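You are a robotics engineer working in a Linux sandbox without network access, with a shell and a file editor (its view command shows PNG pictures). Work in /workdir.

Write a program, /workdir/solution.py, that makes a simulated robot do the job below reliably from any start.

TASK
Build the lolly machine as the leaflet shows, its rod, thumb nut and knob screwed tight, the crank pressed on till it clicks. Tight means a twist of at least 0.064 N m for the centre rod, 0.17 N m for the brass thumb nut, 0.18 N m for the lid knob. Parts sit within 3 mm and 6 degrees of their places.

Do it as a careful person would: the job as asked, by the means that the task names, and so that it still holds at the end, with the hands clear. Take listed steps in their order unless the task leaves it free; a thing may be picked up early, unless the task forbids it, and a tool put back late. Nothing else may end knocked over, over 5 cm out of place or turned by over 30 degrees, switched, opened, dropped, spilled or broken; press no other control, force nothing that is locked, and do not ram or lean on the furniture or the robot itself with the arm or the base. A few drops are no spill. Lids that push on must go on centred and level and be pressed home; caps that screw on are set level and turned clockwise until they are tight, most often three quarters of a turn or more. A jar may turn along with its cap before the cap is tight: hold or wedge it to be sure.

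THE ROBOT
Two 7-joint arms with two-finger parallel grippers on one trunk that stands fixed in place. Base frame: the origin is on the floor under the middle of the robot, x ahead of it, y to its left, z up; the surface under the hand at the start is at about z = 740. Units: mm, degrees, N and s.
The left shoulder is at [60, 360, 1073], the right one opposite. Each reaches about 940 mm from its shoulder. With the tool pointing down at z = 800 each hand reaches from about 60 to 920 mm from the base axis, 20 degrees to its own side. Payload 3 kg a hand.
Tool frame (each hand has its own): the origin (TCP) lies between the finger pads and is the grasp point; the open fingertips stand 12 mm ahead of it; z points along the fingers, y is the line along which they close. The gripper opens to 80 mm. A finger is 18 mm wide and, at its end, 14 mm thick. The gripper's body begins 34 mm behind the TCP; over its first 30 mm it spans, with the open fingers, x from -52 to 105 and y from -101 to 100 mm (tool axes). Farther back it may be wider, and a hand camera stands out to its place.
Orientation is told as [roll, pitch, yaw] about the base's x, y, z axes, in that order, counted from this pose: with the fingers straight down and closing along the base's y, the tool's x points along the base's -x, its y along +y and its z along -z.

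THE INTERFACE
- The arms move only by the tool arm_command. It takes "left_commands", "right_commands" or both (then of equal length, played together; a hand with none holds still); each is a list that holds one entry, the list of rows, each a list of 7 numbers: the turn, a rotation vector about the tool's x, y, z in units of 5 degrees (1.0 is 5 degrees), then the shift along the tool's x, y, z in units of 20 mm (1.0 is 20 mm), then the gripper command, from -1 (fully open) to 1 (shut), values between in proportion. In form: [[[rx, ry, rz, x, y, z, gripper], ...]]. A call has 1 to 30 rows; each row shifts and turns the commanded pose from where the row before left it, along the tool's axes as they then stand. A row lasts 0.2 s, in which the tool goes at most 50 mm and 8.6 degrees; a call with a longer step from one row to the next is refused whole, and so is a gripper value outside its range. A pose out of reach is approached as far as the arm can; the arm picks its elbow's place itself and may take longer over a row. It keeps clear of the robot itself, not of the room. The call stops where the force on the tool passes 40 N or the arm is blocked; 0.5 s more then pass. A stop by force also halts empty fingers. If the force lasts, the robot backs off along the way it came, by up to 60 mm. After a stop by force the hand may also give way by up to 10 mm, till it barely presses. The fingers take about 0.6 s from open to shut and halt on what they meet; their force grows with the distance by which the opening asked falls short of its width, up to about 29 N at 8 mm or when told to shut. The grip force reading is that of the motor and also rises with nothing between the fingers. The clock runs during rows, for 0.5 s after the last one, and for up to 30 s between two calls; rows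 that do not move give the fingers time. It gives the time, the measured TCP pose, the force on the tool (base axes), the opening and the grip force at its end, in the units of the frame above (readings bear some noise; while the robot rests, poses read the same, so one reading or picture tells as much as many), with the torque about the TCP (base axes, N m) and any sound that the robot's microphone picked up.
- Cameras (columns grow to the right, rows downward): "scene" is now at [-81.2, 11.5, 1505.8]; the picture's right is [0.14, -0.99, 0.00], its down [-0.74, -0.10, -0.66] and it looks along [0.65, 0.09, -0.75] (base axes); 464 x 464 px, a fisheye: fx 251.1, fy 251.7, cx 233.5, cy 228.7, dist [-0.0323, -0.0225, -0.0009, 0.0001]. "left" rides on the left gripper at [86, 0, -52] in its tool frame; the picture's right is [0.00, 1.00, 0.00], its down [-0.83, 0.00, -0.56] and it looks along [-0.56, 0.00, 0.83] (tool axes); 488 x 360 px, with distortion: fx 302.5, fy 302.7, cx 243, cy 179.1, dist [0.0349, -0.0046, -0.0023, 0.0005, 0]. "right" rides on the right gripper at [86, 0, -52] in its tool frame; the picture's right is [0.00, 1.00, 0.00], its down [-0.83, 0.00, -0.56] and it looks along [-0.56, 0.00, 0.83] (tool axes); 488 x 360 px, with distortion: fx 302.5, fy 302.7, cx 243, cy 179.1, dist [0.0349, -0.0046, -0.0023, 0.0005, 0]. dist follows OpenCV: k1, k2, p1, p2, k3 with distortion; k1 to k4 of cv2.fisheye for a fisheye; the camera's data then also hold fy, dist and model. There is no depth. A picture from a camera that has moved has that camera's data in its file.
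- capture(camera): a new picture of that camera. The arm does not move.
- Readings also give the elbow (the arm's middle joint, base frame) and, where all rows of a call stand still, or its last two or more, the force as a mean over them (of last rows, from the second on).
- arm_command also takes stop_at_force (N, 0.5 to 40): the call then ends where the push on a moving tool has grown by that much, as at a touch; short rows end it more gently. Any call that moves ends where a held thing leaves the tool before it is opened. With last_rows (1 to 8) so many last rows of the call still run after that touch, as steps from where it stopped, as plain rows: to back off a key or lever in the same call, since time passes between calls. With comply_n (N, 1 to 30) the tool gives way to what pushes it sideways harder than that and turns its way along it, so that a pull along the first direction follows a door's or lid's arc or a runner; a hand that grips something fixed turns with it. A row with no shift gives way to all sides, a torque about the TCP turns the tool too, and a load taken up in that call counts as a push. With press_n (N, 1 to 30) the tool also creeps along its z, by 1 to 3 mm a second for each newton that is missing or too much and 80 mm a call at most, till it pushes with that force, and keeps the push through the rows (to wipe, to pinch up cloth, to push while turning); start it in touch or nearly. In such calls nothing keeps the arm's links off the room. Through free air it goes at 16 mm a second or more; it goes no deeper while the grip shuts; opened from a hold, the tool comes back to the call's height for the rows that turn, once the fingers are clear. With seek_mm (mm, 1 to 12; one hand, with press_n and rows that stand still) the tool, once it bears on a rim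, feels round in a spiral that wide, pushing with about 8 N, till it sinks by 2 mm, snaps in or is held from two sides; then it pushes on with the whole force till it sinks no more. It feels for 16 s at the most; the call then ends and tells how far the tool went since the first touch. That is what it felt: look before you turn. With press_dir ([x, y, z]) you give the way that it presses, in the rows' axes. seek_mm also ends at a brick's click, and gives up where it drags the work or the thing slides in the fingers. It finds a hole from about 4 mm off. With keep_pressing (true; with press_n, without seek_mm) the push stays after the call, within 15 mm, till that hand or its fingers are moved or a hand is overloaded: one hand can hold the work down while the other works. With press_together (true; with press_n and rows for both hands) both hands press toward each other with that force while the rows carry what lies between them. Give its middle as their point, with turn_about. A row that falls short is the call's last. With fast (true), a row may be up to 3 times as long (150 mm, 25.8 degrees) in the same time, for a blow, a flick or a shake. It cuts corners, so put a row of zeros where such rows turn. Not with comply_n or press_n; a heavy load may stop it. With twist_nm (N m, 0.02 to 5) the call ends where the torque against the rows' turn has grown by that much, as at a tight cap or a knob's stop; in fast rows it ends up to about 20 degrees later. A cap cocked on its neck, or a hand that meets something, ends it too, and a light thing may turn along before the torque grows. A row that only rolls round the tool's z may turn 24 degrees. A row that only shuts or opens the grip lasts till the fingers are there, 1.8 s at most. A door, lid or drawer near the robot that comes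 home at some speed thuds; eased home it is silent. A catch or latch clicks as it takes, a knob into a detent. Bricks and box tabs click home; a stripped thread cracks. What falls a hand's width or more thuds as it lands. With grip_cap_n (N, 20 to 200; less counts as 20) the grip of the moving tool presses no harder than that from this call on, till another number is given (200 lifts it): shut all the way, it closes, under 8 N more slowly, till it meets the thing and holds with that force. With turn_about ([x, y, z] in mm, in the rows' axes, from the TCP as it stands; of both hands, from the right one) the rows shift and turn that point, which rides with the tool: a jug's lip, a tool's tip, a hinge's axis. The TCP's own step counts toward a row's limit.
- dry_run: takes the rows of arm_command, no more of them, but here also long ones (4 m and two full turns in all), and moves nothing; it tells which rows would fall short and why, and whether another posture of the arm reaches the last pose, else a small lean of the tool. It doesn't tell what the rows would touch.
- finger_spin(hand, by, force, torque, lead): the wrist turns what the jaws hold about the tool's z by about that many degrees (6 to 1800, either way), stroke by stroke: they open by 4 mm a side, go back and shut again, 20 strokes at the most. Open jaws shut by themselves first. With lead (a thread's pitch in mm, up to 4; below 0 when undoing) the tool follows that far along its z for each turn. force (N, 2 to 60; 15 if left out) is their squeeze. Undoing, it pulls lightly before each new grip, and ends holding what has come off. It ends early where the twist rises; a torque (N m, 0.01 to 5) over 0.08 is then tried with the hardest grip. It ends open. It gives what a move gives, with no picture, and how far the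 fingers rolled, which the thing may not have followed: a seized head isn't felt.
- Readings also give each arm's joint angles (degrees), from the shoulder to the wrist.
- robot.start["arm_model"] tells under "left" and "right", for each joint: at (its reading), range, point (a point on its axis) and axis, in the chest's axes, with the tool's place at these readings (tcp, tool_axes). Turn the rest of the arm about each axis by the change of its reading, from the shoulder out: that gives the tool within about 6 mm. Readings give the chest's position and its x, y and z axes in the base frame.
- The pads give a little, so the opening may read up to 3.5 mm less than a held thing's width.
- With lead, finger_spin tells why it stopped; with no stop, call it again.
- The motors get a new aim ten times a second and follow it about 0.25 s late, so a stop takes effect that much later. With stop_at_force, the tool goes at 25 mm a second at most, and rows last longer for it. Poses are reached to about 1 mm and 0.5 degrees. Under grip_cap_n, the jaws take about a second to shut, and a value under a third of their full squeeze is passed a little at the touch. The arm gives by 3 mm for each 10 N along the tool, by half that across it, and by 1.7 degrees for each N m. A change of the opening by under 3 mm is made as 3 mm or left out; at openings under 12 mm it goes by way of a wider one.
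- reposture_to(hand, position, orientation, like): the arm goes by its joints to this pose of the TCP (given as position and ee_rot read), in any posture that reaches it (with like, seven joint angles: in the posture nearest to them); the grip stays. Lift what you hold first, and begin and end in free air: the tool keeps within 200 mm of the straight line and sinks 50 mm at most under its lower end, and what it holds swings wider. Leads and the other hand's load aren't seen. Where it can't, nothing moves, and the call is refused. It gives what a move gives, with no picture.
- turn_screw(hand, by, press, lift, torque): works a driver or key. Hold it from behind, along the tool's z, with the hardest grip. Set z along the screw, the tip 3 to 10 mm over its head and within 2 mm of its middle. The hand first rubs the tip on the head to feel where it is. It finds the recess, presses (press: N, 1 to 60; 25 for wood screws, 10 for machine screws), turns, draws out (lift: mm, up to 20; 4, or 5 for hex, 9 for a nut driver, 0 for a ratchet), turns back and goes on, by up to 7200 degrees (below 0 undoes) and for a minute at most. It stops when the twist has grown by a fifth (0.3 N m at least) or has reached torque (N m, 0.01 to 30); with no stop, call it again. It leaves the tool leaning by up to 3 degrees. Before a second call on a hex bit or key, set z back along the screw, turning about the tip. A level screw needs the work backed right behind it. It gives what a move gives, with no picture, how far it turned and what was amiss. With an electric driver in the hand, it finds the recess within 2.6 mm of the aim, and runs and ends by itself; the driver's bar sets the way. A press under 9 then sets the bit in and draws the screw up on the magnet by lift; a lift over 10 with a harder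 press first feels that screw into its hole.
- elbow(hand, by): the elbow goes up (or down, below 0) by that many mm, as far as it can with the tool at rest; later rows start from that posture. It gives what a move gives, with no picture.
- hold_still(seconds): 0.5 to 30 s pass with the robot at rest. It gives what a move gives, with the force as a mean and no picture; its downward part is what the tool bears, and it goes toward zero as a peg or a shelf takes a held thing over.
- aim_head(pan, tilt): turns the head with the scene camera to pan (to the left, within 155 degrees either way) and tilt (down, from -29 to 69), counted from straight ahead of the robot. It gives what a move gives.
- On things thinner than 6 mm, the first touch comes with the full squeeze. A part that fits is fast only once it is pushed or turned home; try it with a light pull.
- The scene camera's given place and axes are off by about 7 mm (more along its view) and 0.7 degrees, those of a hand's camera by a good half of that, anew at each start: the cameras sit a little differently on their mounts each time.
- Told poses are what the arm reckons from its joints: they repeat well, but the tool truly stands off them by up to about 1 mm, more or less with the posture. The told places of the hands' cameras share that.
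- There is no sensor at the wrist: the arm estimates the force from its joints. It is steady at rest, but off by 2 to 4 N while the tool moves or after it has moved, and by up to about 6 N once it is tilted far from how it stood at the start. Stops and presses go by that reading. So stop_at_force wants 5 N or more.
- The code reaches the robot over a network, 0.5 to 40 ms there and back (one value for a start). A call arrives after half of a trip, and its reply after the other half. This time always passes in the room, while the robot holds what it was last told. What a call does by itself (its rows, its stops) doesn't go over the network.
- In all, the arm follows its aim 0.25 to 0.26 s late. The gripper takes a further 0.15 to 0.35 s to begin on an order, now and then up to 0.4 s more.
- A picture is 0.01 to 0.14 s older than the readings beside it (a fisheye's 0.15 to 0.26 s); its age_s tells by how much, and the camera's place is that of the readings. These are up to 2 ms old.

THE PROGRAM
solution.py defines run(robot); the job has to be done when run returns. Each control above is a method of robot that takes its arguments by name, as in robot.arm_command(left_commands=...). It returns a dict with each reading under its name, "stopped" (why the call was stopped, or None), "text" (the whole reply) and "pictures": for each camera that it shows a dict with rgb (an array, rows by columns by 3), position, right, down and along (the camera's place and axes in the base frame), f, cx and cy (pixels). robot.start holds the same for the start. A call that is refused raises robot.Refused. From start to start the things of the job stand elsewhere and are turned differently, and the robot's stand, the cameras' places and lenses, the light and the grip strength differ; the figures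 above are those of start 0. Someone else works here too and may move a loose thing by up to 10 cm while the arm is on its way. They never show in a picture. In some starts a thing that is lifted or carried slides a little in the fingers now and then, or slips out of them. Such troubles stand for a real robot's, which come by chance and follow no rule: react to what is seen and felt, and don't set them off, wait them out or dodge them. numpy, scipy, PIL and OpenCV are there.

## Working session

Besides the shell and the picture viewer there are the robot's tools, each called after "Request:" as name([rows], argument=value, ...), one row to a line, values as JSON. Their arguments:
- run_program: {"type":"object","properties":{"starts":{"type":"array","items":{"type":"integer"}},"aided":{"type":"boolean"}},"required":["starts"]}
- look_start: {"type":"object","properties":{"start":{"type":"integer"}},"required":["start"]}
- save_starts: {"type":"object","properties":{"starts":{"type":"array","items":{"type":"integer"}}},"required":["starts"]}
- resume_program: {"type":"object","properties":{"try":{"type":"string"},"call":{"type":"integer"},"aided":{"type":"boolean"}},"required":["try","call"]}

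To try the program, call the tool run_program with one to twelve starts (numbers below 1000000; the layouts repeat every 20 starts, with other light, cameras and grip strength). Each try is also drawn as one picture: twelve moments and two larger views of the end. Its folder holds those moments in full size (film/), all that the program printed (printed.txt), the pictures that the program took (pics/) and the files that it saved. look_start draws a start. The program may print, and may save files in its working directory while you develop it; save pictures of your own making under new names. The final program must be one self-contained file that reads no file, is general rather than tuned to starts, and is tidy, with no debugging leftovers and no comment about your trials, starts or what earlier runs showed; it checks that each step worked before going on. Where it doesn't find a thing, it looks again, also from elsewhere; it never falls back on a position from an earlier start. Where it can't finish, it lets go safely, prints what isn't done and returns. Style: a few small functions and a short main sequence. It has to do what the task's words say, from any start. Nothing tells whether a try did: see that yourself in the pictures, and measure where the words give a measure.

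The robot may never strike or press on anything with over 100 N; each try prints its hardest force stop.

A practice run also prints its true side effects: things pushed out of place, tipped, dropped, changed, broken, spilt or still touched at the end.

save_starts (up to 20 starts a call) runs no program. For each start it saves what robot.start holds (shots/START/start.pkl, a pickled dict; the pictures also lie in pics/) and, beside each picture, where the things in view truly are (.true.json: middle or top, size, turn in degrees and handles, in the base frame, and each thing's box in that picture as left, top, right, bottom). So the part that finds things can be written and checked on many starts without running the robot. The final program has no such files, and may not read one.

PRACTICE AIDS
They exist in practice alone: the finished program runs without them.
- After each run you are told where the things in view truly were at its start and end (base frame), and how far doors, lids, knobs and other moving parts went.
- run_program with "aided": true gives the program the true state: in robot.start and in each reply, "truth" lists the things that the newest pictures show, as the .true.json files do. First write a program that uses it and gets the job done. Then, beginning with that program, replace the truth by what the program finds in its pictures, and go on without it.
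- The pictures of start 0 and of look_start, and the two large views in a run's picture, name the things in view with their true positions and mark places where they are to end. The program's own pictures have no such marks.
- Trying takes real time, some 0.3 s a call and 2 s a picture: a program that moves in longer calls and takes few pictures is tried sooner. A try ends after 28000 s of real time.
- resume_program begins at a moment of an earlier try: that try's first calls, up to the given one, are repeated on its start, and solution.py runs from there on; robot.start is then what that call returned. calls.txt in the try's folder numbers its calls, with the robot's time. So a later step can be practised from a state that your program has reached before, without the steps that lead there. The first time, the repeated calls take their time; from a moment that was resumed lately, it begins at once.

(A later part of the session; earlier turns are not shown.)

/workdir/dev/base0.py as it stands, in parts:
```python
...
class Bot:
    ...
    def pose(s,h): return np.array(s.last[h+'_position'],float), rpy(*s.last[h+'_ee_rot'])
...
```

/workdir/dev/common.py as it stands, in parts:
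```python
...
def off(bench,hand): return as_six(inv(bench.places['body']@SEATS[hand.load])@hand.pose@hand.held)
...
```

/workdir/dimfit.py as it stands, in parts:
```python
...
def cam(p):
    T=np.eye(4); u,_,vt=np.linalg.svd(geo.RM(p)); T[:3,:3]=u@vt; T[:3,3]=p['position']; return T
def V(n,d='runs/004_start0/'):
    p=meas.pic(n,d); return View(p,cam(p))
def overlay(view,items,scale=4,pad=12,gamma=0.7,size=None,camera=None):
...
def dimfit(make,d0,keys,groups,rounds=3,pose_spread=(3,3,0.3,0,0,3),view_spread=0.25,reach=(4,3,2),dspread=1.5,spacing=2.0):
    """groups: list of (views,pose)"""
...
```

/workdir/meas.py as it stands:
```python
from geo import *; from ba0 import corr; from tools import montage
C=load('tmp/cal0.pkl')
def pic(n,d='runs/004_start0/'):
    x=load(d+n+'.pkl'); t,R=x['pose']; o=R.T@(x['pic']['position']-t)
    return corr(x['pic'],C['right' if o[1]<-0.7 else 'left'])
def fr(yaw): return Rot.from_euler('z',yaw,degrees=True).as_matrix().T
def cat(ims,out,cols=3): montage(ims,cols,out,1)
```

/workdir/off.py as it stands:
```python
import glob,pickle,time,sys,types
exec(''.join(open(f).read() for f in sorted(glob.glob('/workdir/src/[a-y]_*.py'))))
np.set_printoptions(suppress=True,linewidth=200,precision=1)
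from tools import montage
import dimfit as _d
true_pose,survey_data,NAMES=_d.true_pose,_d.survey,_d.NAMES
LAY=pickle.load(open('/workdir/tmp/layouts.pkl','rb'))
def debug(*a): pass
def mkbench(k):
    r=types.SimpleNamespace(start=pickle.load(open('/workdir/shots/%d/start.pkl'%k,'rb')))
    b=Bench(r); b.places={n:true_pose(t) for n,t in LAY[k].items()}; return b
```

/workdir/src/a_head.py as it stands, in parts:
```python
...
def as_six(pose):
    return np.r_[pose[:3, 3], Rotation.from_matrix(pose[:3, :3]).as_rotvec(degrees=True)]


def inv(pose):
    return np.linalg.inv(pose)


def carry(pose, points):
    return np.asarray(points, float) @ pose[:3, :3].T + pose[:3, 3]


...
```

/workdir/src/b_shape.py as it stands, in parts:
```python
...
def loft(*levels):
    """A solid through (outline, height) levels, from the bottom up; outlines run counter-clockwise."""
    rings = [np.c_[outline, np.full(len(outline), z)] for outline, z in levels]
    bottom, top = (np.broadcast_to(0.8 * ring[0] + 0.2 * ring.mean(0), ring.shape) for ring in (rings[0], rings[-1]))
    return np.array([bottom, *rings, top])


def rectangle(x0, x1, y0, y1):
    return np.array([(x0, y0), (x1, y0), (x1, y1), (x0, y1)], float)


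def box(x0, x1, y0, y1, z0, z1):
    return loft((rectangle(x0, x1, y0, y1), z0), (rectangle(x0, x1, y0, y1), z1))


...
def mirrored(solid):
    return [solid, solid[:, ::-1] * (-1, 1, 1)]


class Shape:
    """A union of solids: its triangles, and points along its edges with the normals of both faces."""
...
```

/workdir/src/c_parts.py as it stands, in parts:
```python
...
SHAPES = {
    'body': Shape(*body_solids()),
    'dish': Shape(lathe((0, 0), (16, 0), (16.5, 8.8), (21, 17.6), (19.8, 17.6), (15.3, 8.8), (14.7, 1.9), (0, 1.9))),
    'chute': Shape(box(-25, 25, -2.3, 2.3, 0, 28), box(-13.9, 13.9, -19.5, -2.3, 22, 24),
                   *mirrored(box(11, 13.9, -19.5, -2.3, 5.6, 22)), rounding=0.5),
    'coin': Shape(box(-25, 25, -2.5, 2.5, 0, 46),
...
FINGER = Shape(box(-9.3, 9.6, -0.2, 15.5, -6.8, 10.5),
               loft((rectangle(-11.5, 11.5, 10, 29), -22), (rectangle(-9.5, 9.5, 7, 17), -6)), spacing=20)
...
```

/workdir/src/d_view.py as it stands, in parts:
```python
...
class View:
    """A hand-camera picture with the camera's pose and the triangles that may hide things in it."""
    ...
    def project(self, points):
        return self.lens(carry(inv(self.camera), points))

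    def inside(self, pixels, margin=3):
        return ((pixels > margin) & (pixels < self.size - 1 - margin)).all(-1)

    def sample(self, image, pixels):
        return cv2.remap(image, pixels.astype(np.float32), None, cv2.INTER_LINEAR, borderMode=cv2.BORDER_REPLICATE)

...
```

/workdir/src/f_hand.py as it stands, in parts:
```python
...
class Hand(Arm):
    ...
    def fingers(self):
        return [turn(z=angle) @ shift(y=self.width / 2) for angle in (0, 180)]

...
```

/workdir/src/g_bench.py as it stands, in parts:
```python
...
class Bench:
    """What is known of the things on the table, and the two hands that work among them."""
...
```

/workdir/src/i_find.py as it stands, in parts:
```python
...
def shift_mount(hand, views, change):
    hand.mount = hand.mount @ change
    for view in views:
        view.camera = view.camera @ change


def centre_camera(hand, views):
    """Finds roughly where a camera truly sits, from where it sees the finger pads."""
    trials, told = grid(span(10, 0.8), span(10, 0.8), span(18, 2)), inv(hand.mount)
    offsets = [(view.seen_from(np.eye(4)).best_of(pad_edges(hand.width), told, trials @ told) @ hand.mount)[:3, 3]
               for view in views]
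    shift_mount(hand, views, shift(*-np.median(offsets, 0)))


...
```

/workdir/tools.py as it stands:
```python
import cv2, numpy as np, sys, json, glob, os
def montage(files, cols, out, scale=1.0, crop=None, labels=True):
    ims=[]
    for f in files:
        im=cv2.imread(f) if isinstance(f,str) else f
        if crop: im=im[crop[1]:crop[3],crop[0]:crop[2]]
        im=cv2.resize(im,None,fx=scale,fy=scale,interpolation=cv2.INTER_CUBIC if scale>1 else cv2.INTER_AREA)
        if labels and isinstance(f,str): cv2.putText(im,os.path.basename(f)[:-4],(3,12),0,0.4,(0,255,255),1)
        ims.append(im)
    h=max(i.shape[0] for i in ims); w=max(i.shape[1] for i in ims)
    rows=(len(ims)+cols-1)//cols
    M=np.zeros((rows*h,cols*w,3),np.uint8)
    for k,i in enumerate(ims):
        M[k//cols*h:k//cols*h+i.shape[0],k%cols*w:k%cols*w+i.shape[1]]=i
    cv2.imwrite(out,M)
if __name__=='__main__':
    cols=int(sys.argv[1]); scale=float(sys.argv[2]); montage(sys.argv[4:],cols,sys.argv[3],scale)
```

View /workdir/tmp/m.png

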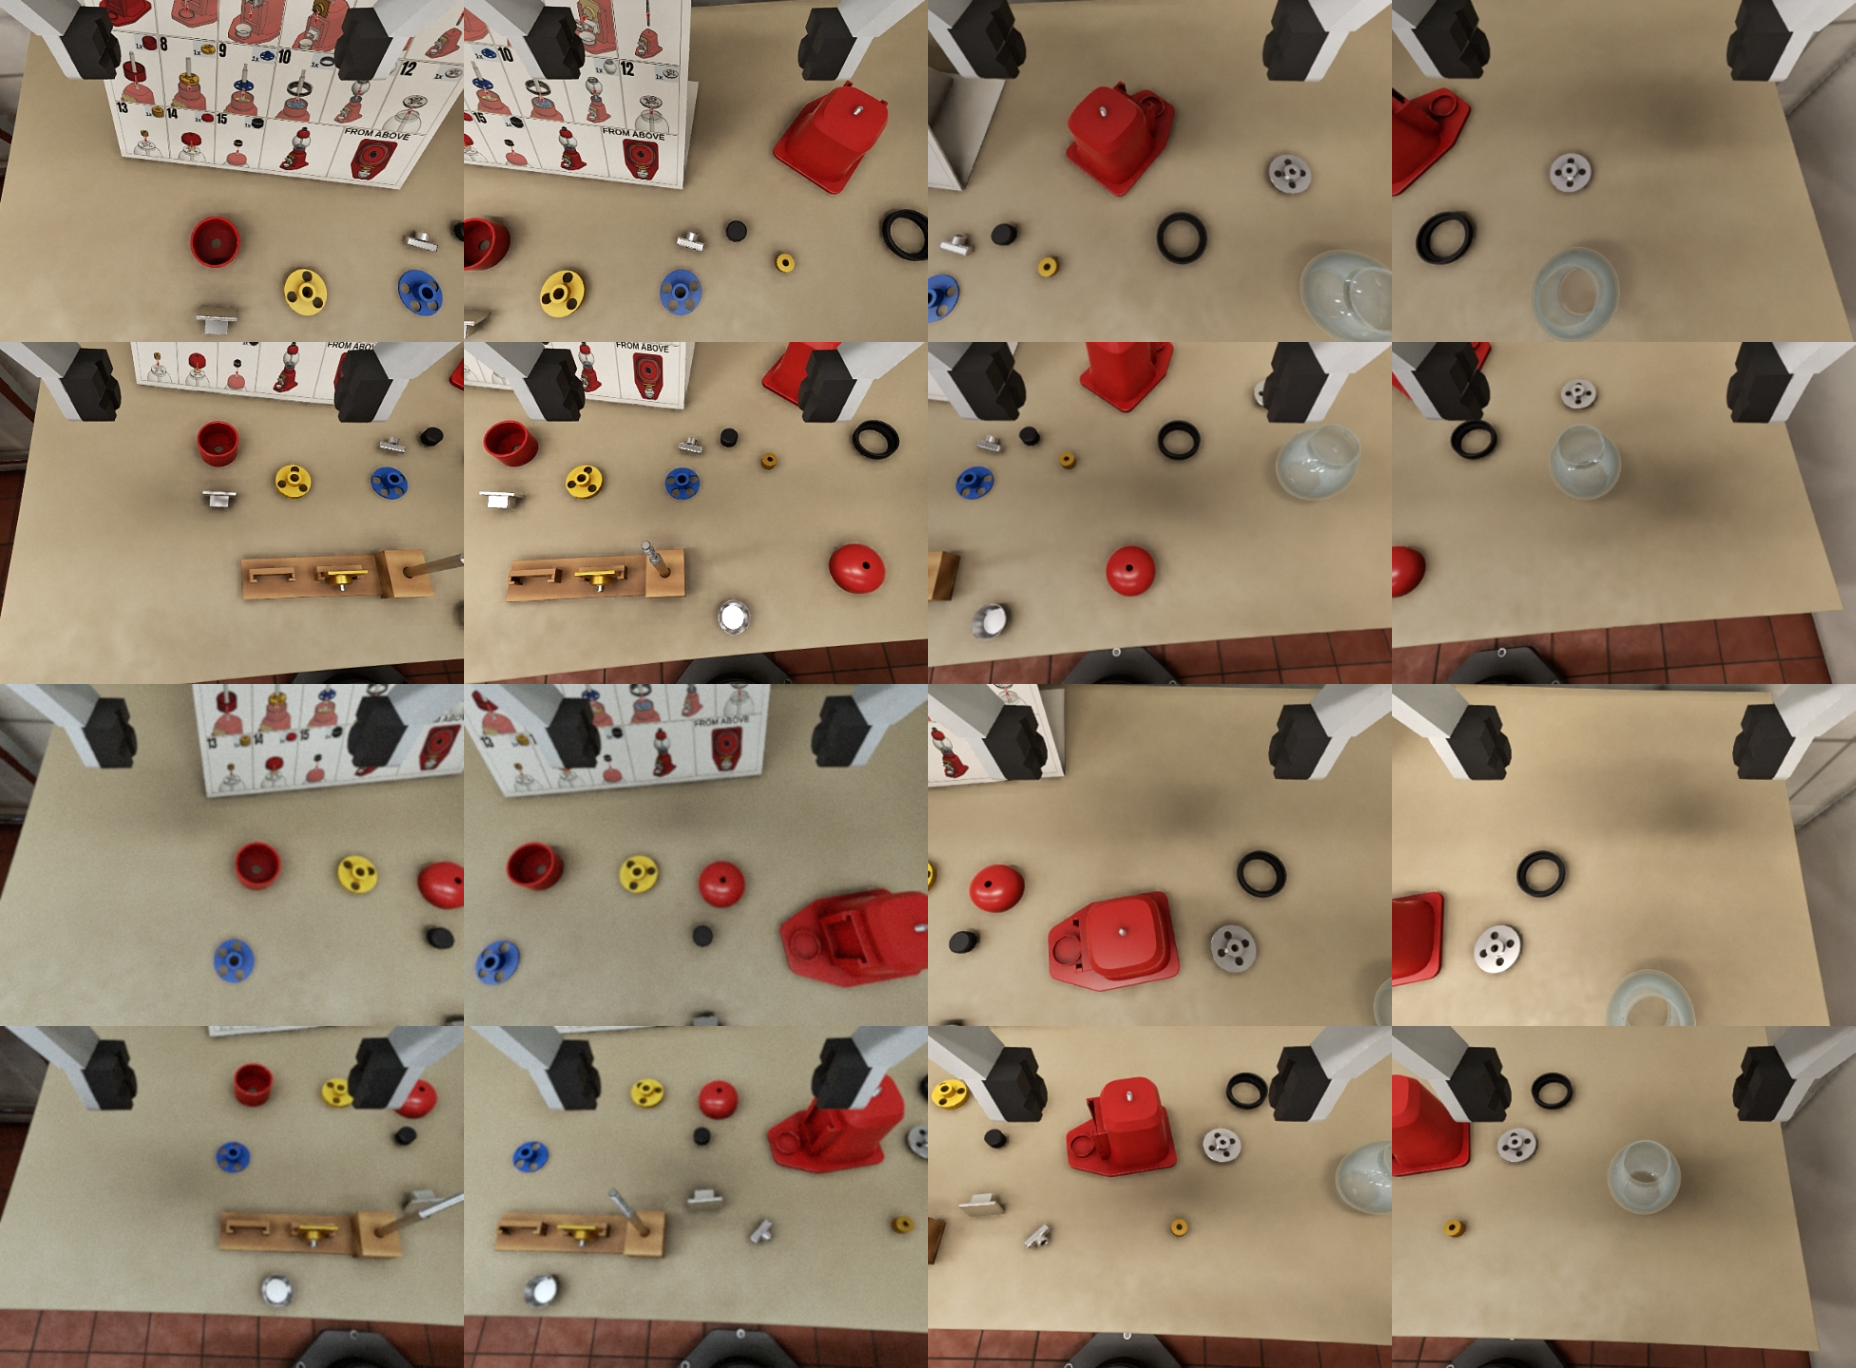

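```bash
cd /workdir && cat > sv.py <<'EOF'
# offline survey bench: sv.load(k) -> bench, views
from off import *
import off,os
_C='/workdir/tmp/centred.pkl'
CEN=pickle.load(open(_C,'rb')) if os.path.exists(_C) else {}
def load(k):
    S=survey_data(k); b=Bench(types.SimpleNamespace(start=pickle.load(open('/workdir/shots/%d/start.pkl'%k,'rb')))); views={h:[] for h in b.hands}
    for d in S['data'][:8]:
        h=b.hands[d['hand']=='right']; h.pose=np.array(d['tool']); h.width=np.array(d['width'])
        if not views[h]: h.mount=inv(h.pose)@off._d.cam(d['pic'])
        views[h].append(View(d['pic'],h.pose@h.mount,[(FINGER,h.pose@f) for f in h.fingers()]))
    for h in views:
        if (k,h.side) in CEN: shift_mount(h,views[h],CEN[k,h.side])
        else:
            m=h.mount; centre_camera(h,views[h]); CEN[k,h.side]=inv(m)@h.mount; pickle.dump(CEN,open(_C,'wb'))
    return b,views
def truth(k): return {n:true_pose(t) for n,t in LAY[k].items()}
EOF
cat > tmp/x.py <<'EOF'
from sv import *
import matplotlib
EOF
python3 - < tmp/x.py; cat > tmp/x.py <<'EOF'
from sv import *
D=collections.defaultdict(list); tabs=[]
for k in range(20):
    b,views=load(k); T=truth(k)
    for h in views:
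        for v in views[h]:
            im=cv2.GaussianBlur(v.rgb.astype(np.float32),(0,0),1.0)
            tab=np.median(im[130:300,100:390].reshape(-1,3),0); tabs.append(tab)
            L=np.log((im+8)/(tab+8))
            for n,p in T.items():
                if n not in SHAPES: 
                    if n!='holder': continue
                    P=carry(p,np.c_[np.random.uniform(-115,-30,60),np.random.uniform(-28,28,60),np.full(60,8)])
                else:
                    tr=SHAPES[n].triangles; P=carry(p,tr[np.random.choice(len(tr),60)].mean(1))
                px=v.project(P)
                if v.inside(px,5).all() and px[:,1].min()>100:
                    D[n].append(v.sample(L,px[None])[0])
tabs=np.array(tabs); print(tabs.min(0),tabs.max(0),np.round(np.log(tabs/tabs[:,1:2]).min(0),2),np.log(tabs/tabs[:,1:2]).max(0))
np.set_printoptions(precision=2)
for n,a in D.items():
    a=np.array(a); f=np.stack([a[...,0]-a[...,1],a[...,2]-a[...,1],a.mean(-1)],-1)
    m=np.median(f,1)
    print(n.ljust(7),len(a),'rg',np.percentile(m[:,0],[1,10,50,90,99]),'bg',np.percentile(m[:,1],[1,10,50,90,99]),'l',np.percentile(m[:,2],[1,10,50,90,99]))
EOF
python3 - < tmp/x.py
```

```text
[111.54  99.23  80.23] [185.28 172.52 143.31] [ 0.03  0.   -0.3 ] [ 0.27  0.   -0.16]
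chute   52 rg [-0.14 -0.1  -0.06 -0.02  0.02] bg [-0.01  0.07  0.14  0.19  0.24] l [-0.77 -0.18  0.04  0.4   0.64]
bowl    57 rg [-0.11 -0.03  1.2   1.38  1.43] bg [0.03 0.05 0.08 0.14 0.2 ] l [-1.51 -1.41 -1.2  -1.   -0.01]
guard   63 rg [-0.72 -0.68 -0.61 -0.23 -0.03] bg [0.16 0.42 0.8  0.84 0.87] l [-1.37 -0.68 -0.57 -0.38  0.36]
rotor   76 rg [-0.08  0.01  0.07  0.1   0.13] bg [-0.95 -0.9  -0.82 -0.02  0.18] l [-1.5  -1.14 -0.18 -0.04  0.15]
crank   58 rg [-0.13 -0.09 -0.06 -0.03  0.2 ] bg [0.04 0.09 0.14 0.18 0.21] l [-1.31 -0.33 -0.05  0.17  0.22]
nut     57 rg [-0.01  0.11  0.17  0.2   0.25] bg [-0.79 -0.76 -0.7  -0.65 -0.04] l [-0.97 -0.61 -0.4  -0.19  0.09]
body    35 rg [0.11 1.21 1.31 1.43 1.48] bg [0.05 0.09 0.13 0.15 0.17] l [-1.21 -1.13 -0.96 -0.72 -0.56]
coin    33 rg [0.1  0.13 0.19 0.26 0.29] bg [-0.66 -0.54 -0.34 -0.11 -0.06] l [-0.91 -0.8  -0.55 -0.37 -0.21]
plate   51 rg [-0.15 -0.12 -0.08 -0.06 -0.04] bg [0.14 0.16 0.19 0.21 0.22] l [-0.56 -0.09  0.04  0.18  0.29]
rod     26 rg [-0.1  -0.07 -0.03  0.03  0.12] bg [-0.1   0.04  0.08  0.11  0.12] l [-0.3  -0.27 -0.16 -0.1  -0.07]
knob    55 rg [-0.08 -0.06 -0.03  0.01  0.02] bg [0.   0.02 0.09 0.15 0.18] l [-1.6  -1.4  -1.26 -1.04 -0.81]
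holder  28 rg [0.16 0.17 0.23 0.27 0.27] bg [-0.28 -0.26 -0.22 -0.17 -0.15] l [-0.54 -0.48 -0.35 -0.23 -0.14]
dish    45 rg [-0.14 -0.11 -0.08 -0.06 -0.03] bg [0.09 0.15 0.18 0.19 0.2 ] l [-0.46 -0.3  -0.12 -0.    0.03]
globe   33 rg [-0.14 -0.11 -0.1  -0.08 -0.07] bg [0.08 0.09 0.1  0.13 0.16] l [-0.76 -0.02  0.03  0.09  0.11]
lid     55 rg [-0.08  0.28  1.19  1.27  1.33] bg [0.03 0.06 0.1  0.14 0.17] l [-1.27 -0.87 -0.68 -0.55 -0.25]
seat    38 rg [-0.09 -0.04 -0.01  0.01  0.02] bg [0.   0.03 0.07 0.12 0.13] l [-1.78 -1.69 -1.5  -1.18 -0.85]Traceback (most recent call last):
  File "<stdin>", line 2, in <module>
ModuleNotFoundError: No module named 'matplotlib'
```

```bash
cd /workdir && cat > tmp/x.py <<'EOF'
from sv import *
def colours(v):
    light=np.log(cv2.GaussianBlur(v.image,(0,0),1.0)+8)
    f=np.stack([light[...,0]-light[...,1],light[...,2]-light[...,1],light.mean(-1)],-1)
    tan=(abs(f[...,0]-0.14)<0.17)&(abs(f[...,1]+0.22)<0.1)
    red,blue,light=np.moveaxis(f-np.median(f[tan],0),-1,0)
    return np.select([red>0.5,blue>0.45,blue<-0.4,light<-0.75,red-blue>0.22,blue-red>0.13],[1,2,3,4,5,6])
PAL=np.array([(200,200,200),(0,0,255),(255,0,0),(0,255,255),(0,0,0),(0,128,255),(0,160,0)],np.uint8)
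ims=[]
for k in (3,9,14):
    b,views=load(k)
    for h in views:
        for v in views[h]: ims.append(PAL[colours(v)])
montage(ims,6,'tmp/m.png',0.65)
EOF
python3 - < tmp/x.py
```

```text
(no output)
```

View /workdir/tmp/m.png

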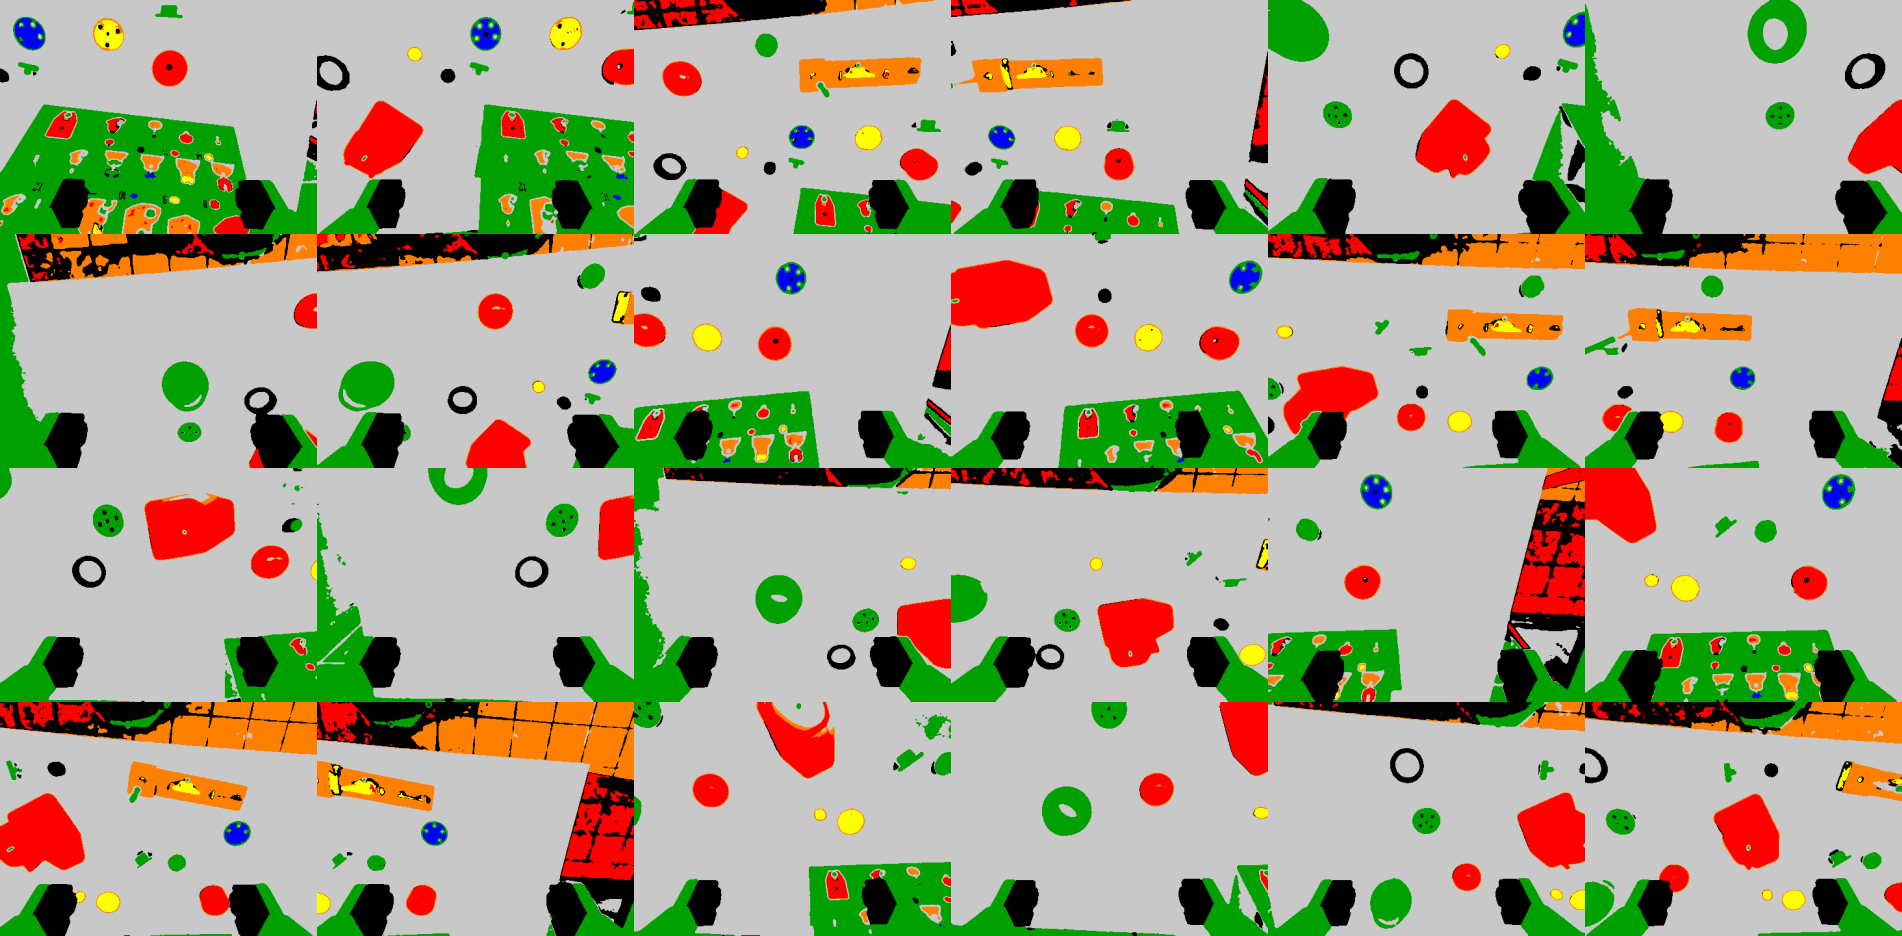

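```bash
cd /workdir
cat > tmp/x.py <<'EOF'
from sv import *
for k in range(0,20,2):
    T=truth(k); print(k,as_six(inv(T['holder'])@T['coin']),(inv(T['holder'])@T['rod'])[:3,3],LAY[k]['holder']['size'],LAY[k].get('leaflet',{}).get('size'),LAY[k]['holder']['yaw'],LAY[k].get('leaflet',{}).get('yaw'))
H=Shape(box(-120,120,-30,30,0,6),box(70,120,-30,30,6,35))
side=np.array([(-96,0),(96,0),(96,4),(60,265)])
L=Shape(loft((rectangle(-210,210,-96,96),0),(rectangle(-210,210,50,60),265)),spacing=6)
ims=[]
for k in (3,14):
    b,views=load(k); T=truth(k)
    for v in views[b.hands[0]][:3]+views[b.hands[1]][:1]:
        ims.append(off._d.overlay(v,[(H,T['holder']),(L,T['leaflet'])],1.0,999))
montage(ims,4,'tmp/m.png')
EOF
python3 - < tmp/x.py; ls runs/004_start0 | head -80 | tr '\n' ' '
```

```text
0 [ 9.27  3.12  7.86  2.    0.   -0.  ] [95.05  0.32  6.  ] [240.0, 60.0, 35.0] [420.0, 193.0, 265.0] -92.0 -88.0
2 [ 9.84  1.62  7.86  2.   -0.   -0.  ] [95.   -0.66  6.  ] [240.0, 60.0, 35.0] [420.0, 193.0, 265.0] -89.0 -77.0
4 [10.    2.8   7.86  2.    0.    0.  ] [95.  0.  6.] [240.0, 60.0, 35.0] [420.0, 193.0, 265.0] -90.0 -96.0
6 [ 9.42  2.12  7.86  2.   -0.   -0.  ] [95.19 -0.64  6.  ] [240.0, 60.0, 35.0] [420.0, 193.0, 265.0] -86.0 -78.0
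8 [10.16  1.97  7.86  2.   -0.    0.  ] [95.04 -1.34  6.  ] [240.0, 60.0, 35.0] None -91.0 None
10 [10.27  1.88  7.86  2.    0.   -0.  ] [95.57 -0.52  6.  ] [240.0, 60.0, 35.0] [420.0, 193.0, 265.0] -103.0 -89.0
12 [10.    1.8   7.86  2.    0.    0.  ] [95. -1.  6.] [240.0, 60.0, 35.0] [420.0, 193.0, 265.0] -90.0 -81.0
14 [ 9.76  2.51  7.86  2.   -0.   -0.  ] [94.73  0.08  6.  ] [240.0, 60.0, 35.0] [420.0, 193.0, 265.0] -101.0 -88.0
16 [10.34  2.25  7.86  2.    0.    0.  ] [95.57  0.52  6.  ] [240.0, 60.0, 35.0] [420.0, 193.0, 265.0] -77.0 -92.0
18 [ 9.16  1.96  7.86  2.   -0.    0.  ] [95.02 -0.34  6.  ] [240.0, 60.0, 35.0] [420.0, 193.0, 265.0] -91.0 -88.0
body_15_32.pkl body_15_32.png body_25_122.pkl body_25_122.png body_30_32.pkl body_30_32.png body_45_-10.pkl body_45_-10.png body_45_75.pkl body_45_75.png body_60_32.pkl body_60_32.png body_90_32.pkl body_90_32.png bowl_35_-60.pkl bowl_35_-60.png bowl_50_0.pkl bowl_50_0.png bowl_90_0.pkl bowl_90_0.png calls.txt chute_35_-90.pkl chute_35_-90.png chute_50_-60.pkl chute_50_-60.png chute_60_-140.pkl chute_60_-140.png chute_90_0.pkl chute_90_0.png coin_30_0.pkl coin_30_0.png coin_45_-90.pkl coin_45_-90.png coin_55_0.pkl coin_55_0.png coin_90_0.pkl coin_90_0.png crank_35_80.pkl crank_35_80.png crank_50_50.pkl crank_50_50.png crank_90_0.pkl crank_90_0.png dish_35_-60.pkl dish_35_-60.png dish_50_0.pkl dish_50_0.png dish_90_0.pkl dish_90_0.png film.png globe_25_0.pkl globe_25_0.png globe_50_0.pkl globe_50_0.png globe_90_0.pkl globe_90_0.png guard_35_-90.pkl guard_35_-90.png guard_50_-60.pkl guard_50_-60.png guard_90_0.pkl guard_90_0.png knob_35_30.pkl knob_35_30.png knob_50_0.pkl knob_50_0.png knob_90_0.pkl knob_90_0.png lid_35_60.pkl lid_35_60.png lid_50_0.pkl lid_50_0.png lid_90_0.pkl lid_90_0.png nut_35_80.pkl nut_35_80.png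 nut_50_0.pkl nut_50_0.png nut_90_0.pkl nut_90_0.png 
```

View /workdir/tmp/m.png

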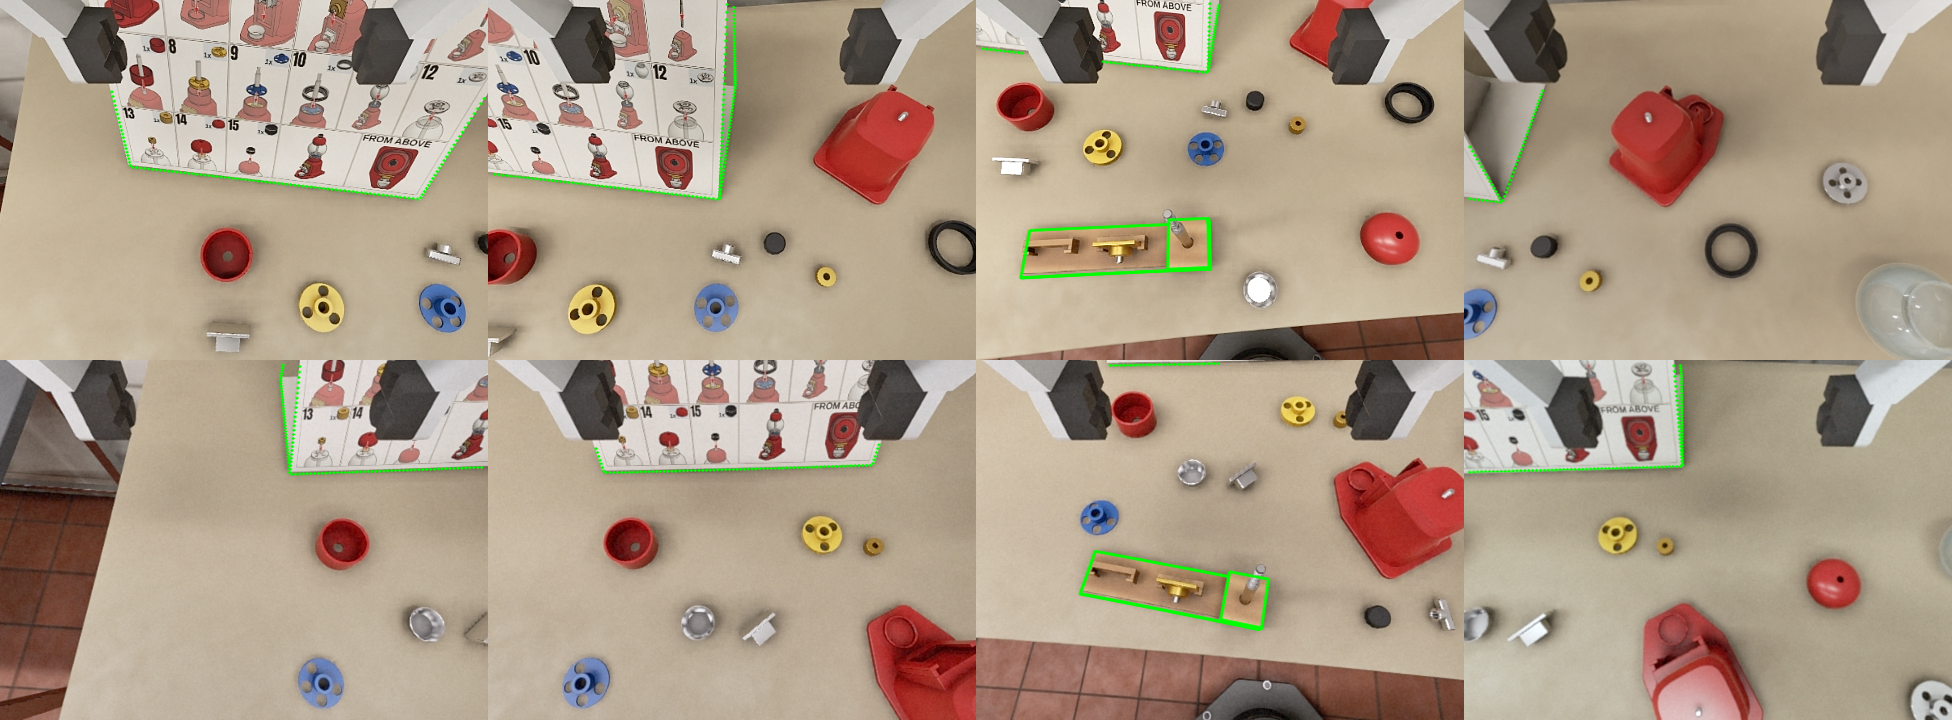

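```bash
cd /workdir && cat > tmp/x.py <<'EOF'
from dimfit import *
LAY=pickle.load(open('/workdir/tmp/layouts.pkl','rb'))
P=true_pose(LAY[0]['holder']); C=true_pose(LAY[0]['coin']); R=true_pose(LAY[0]['rod'])
import os
names=[f[:-4] for f in sorted(os.listdir('runs/004_start0')) if f.endswith('.pkl') and f.startswith(('coin','rod','hold'))]; print(names)
def make(h,x0,w,y0,y1,t,xs,ys,c2):
    return [box(-120,x0,-30,30,0,h),box(x0,120,-30,30,0,35)]+[s+(c,0,0) for c in (10,c2) for s in [box(-w,w,y0,y1,h,t),*mirrored(box(xs,w,ys,y0,h,t))]]
d=dict(h=8,x0=70,w=30,y0=5,y1=10,t=28,xs=26,ys=-6,c2=-75)
vs=[V(n) for n in names]
for v in vs: v.blockers=[(SHAPES['coin'],C),(SHAPES['rod'],R)]
d,ps=dimfit(make,d,list(d),[(vs,P)],reach=(8,6,4,3,2),dspread=3)
montage([overlay(v,[(Shape(*make(**d)),ps[0])],1.3,999) for v in vs],3,'tmp/m.png')
EOF
python3 - < tmp/x.py
```

```text
['coin_30_0', 'coin_45_-90', 'coin_55_0', 'coin_90_0', 'rod_10_0', 'rodlow_20_-10']
{'h': 5.16, 'x0': 70.12, 'w': 29.8, 'y0': 4.76, 'y1': 12.59, 't': 28.18, 'xs': 25.6, 'ys': -4.5, 'c2': -75.71}
  shares [0.52 0.59 0.42 0.58 0.61 0.46] pose [array([483.41, 300.68, 739.67,  -0.  ,  -0.  , -91.97])] vshift 0.05
```

View /workdir/tmp/m.png

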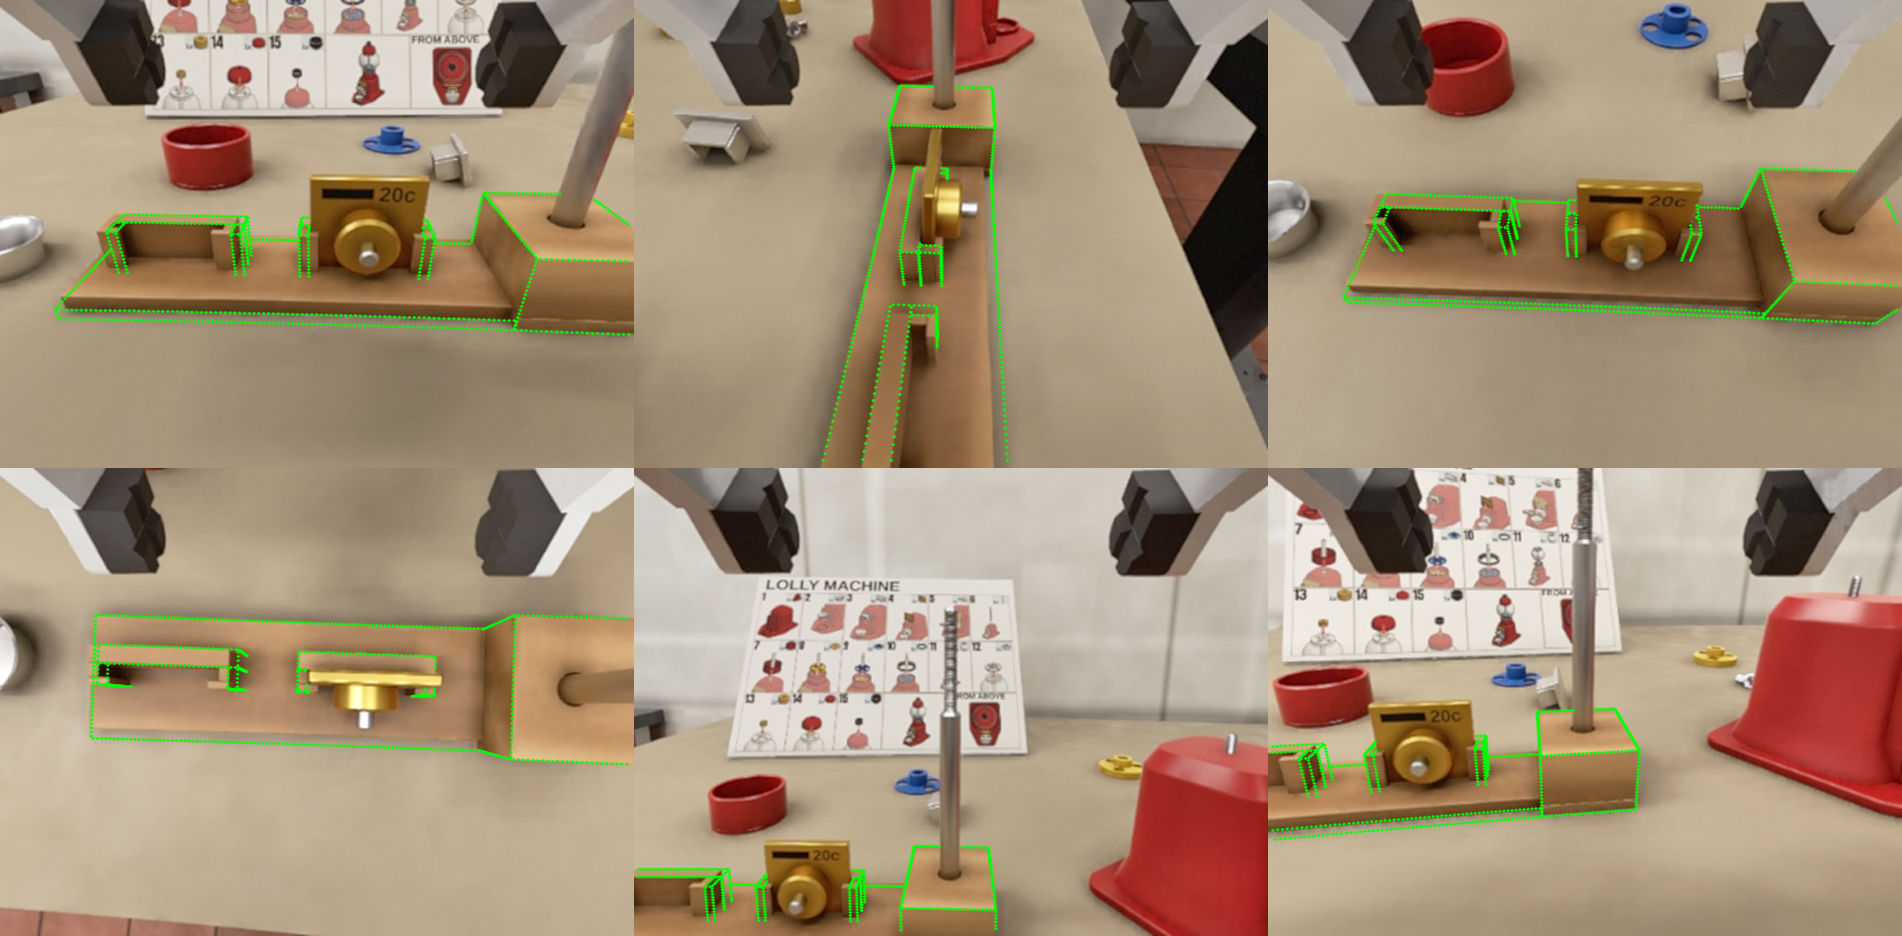

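```bash
cd /workdir && cat > tmp/x.py <<'EOF'
from dimfit import *
LAY=pickle.load(open('/workdir/tmp/layouts.pkl','rb'))
P=true_pose(LAY[0]['holder']); C=true_pose(LAY[0]['coin']); R=true_pose(LAY[0]['rod'])
import os
names=[f[:-4] for f in sorted(os.listdir('runs/004_start0')) if f.endswith('.pkl') and f.startswith(('coin','rod','hold'))]
def make(h,x0,w,y0,y1,t,xs,ys,c2,b,e):
    return [box(-e,x0,-b,b,0,h),box(x0,120,-30,30,0,35)]+[s+(c,0,0) for c in (10,c2) for s in [box(-w,w,y0,y1,h,t),*mirrored(box(xs,w,ys,y0,h,t))]]
d=dict(h=6,x0=70,w=30,y0=5,y1=12.5,t=28,xs=26,ys=-4.5,c2=-80,b=25,e=120)
vs=[V(n) for n in names]
for v in vs: v.blockers=[(SHAPES['coin'],C),(SHAPES['rod'],R)]
d,ps=dimfit(make,d,list(d),[(vs,P)],reach=(4,3,2),dspread=3)
EOF
python3 - < tmp/x.py
```

```text
{'h': 7.21, 'x0': 69.97, 'w': 29.8, 'y0': 4.98, 'y1': 12.78, 't': 27.89, 'xs': 25.88, 'ys': -4.46, 'c2': -79.95, 'b': 24.61, 'e': 120.07}
  shares [0.75 0.55 0.71 0.61 0.64 0.72] pose [array([483.21, 300.7 , 739.97,  -0.  ,  -0.  , -91.97])] vshift 0.12
```

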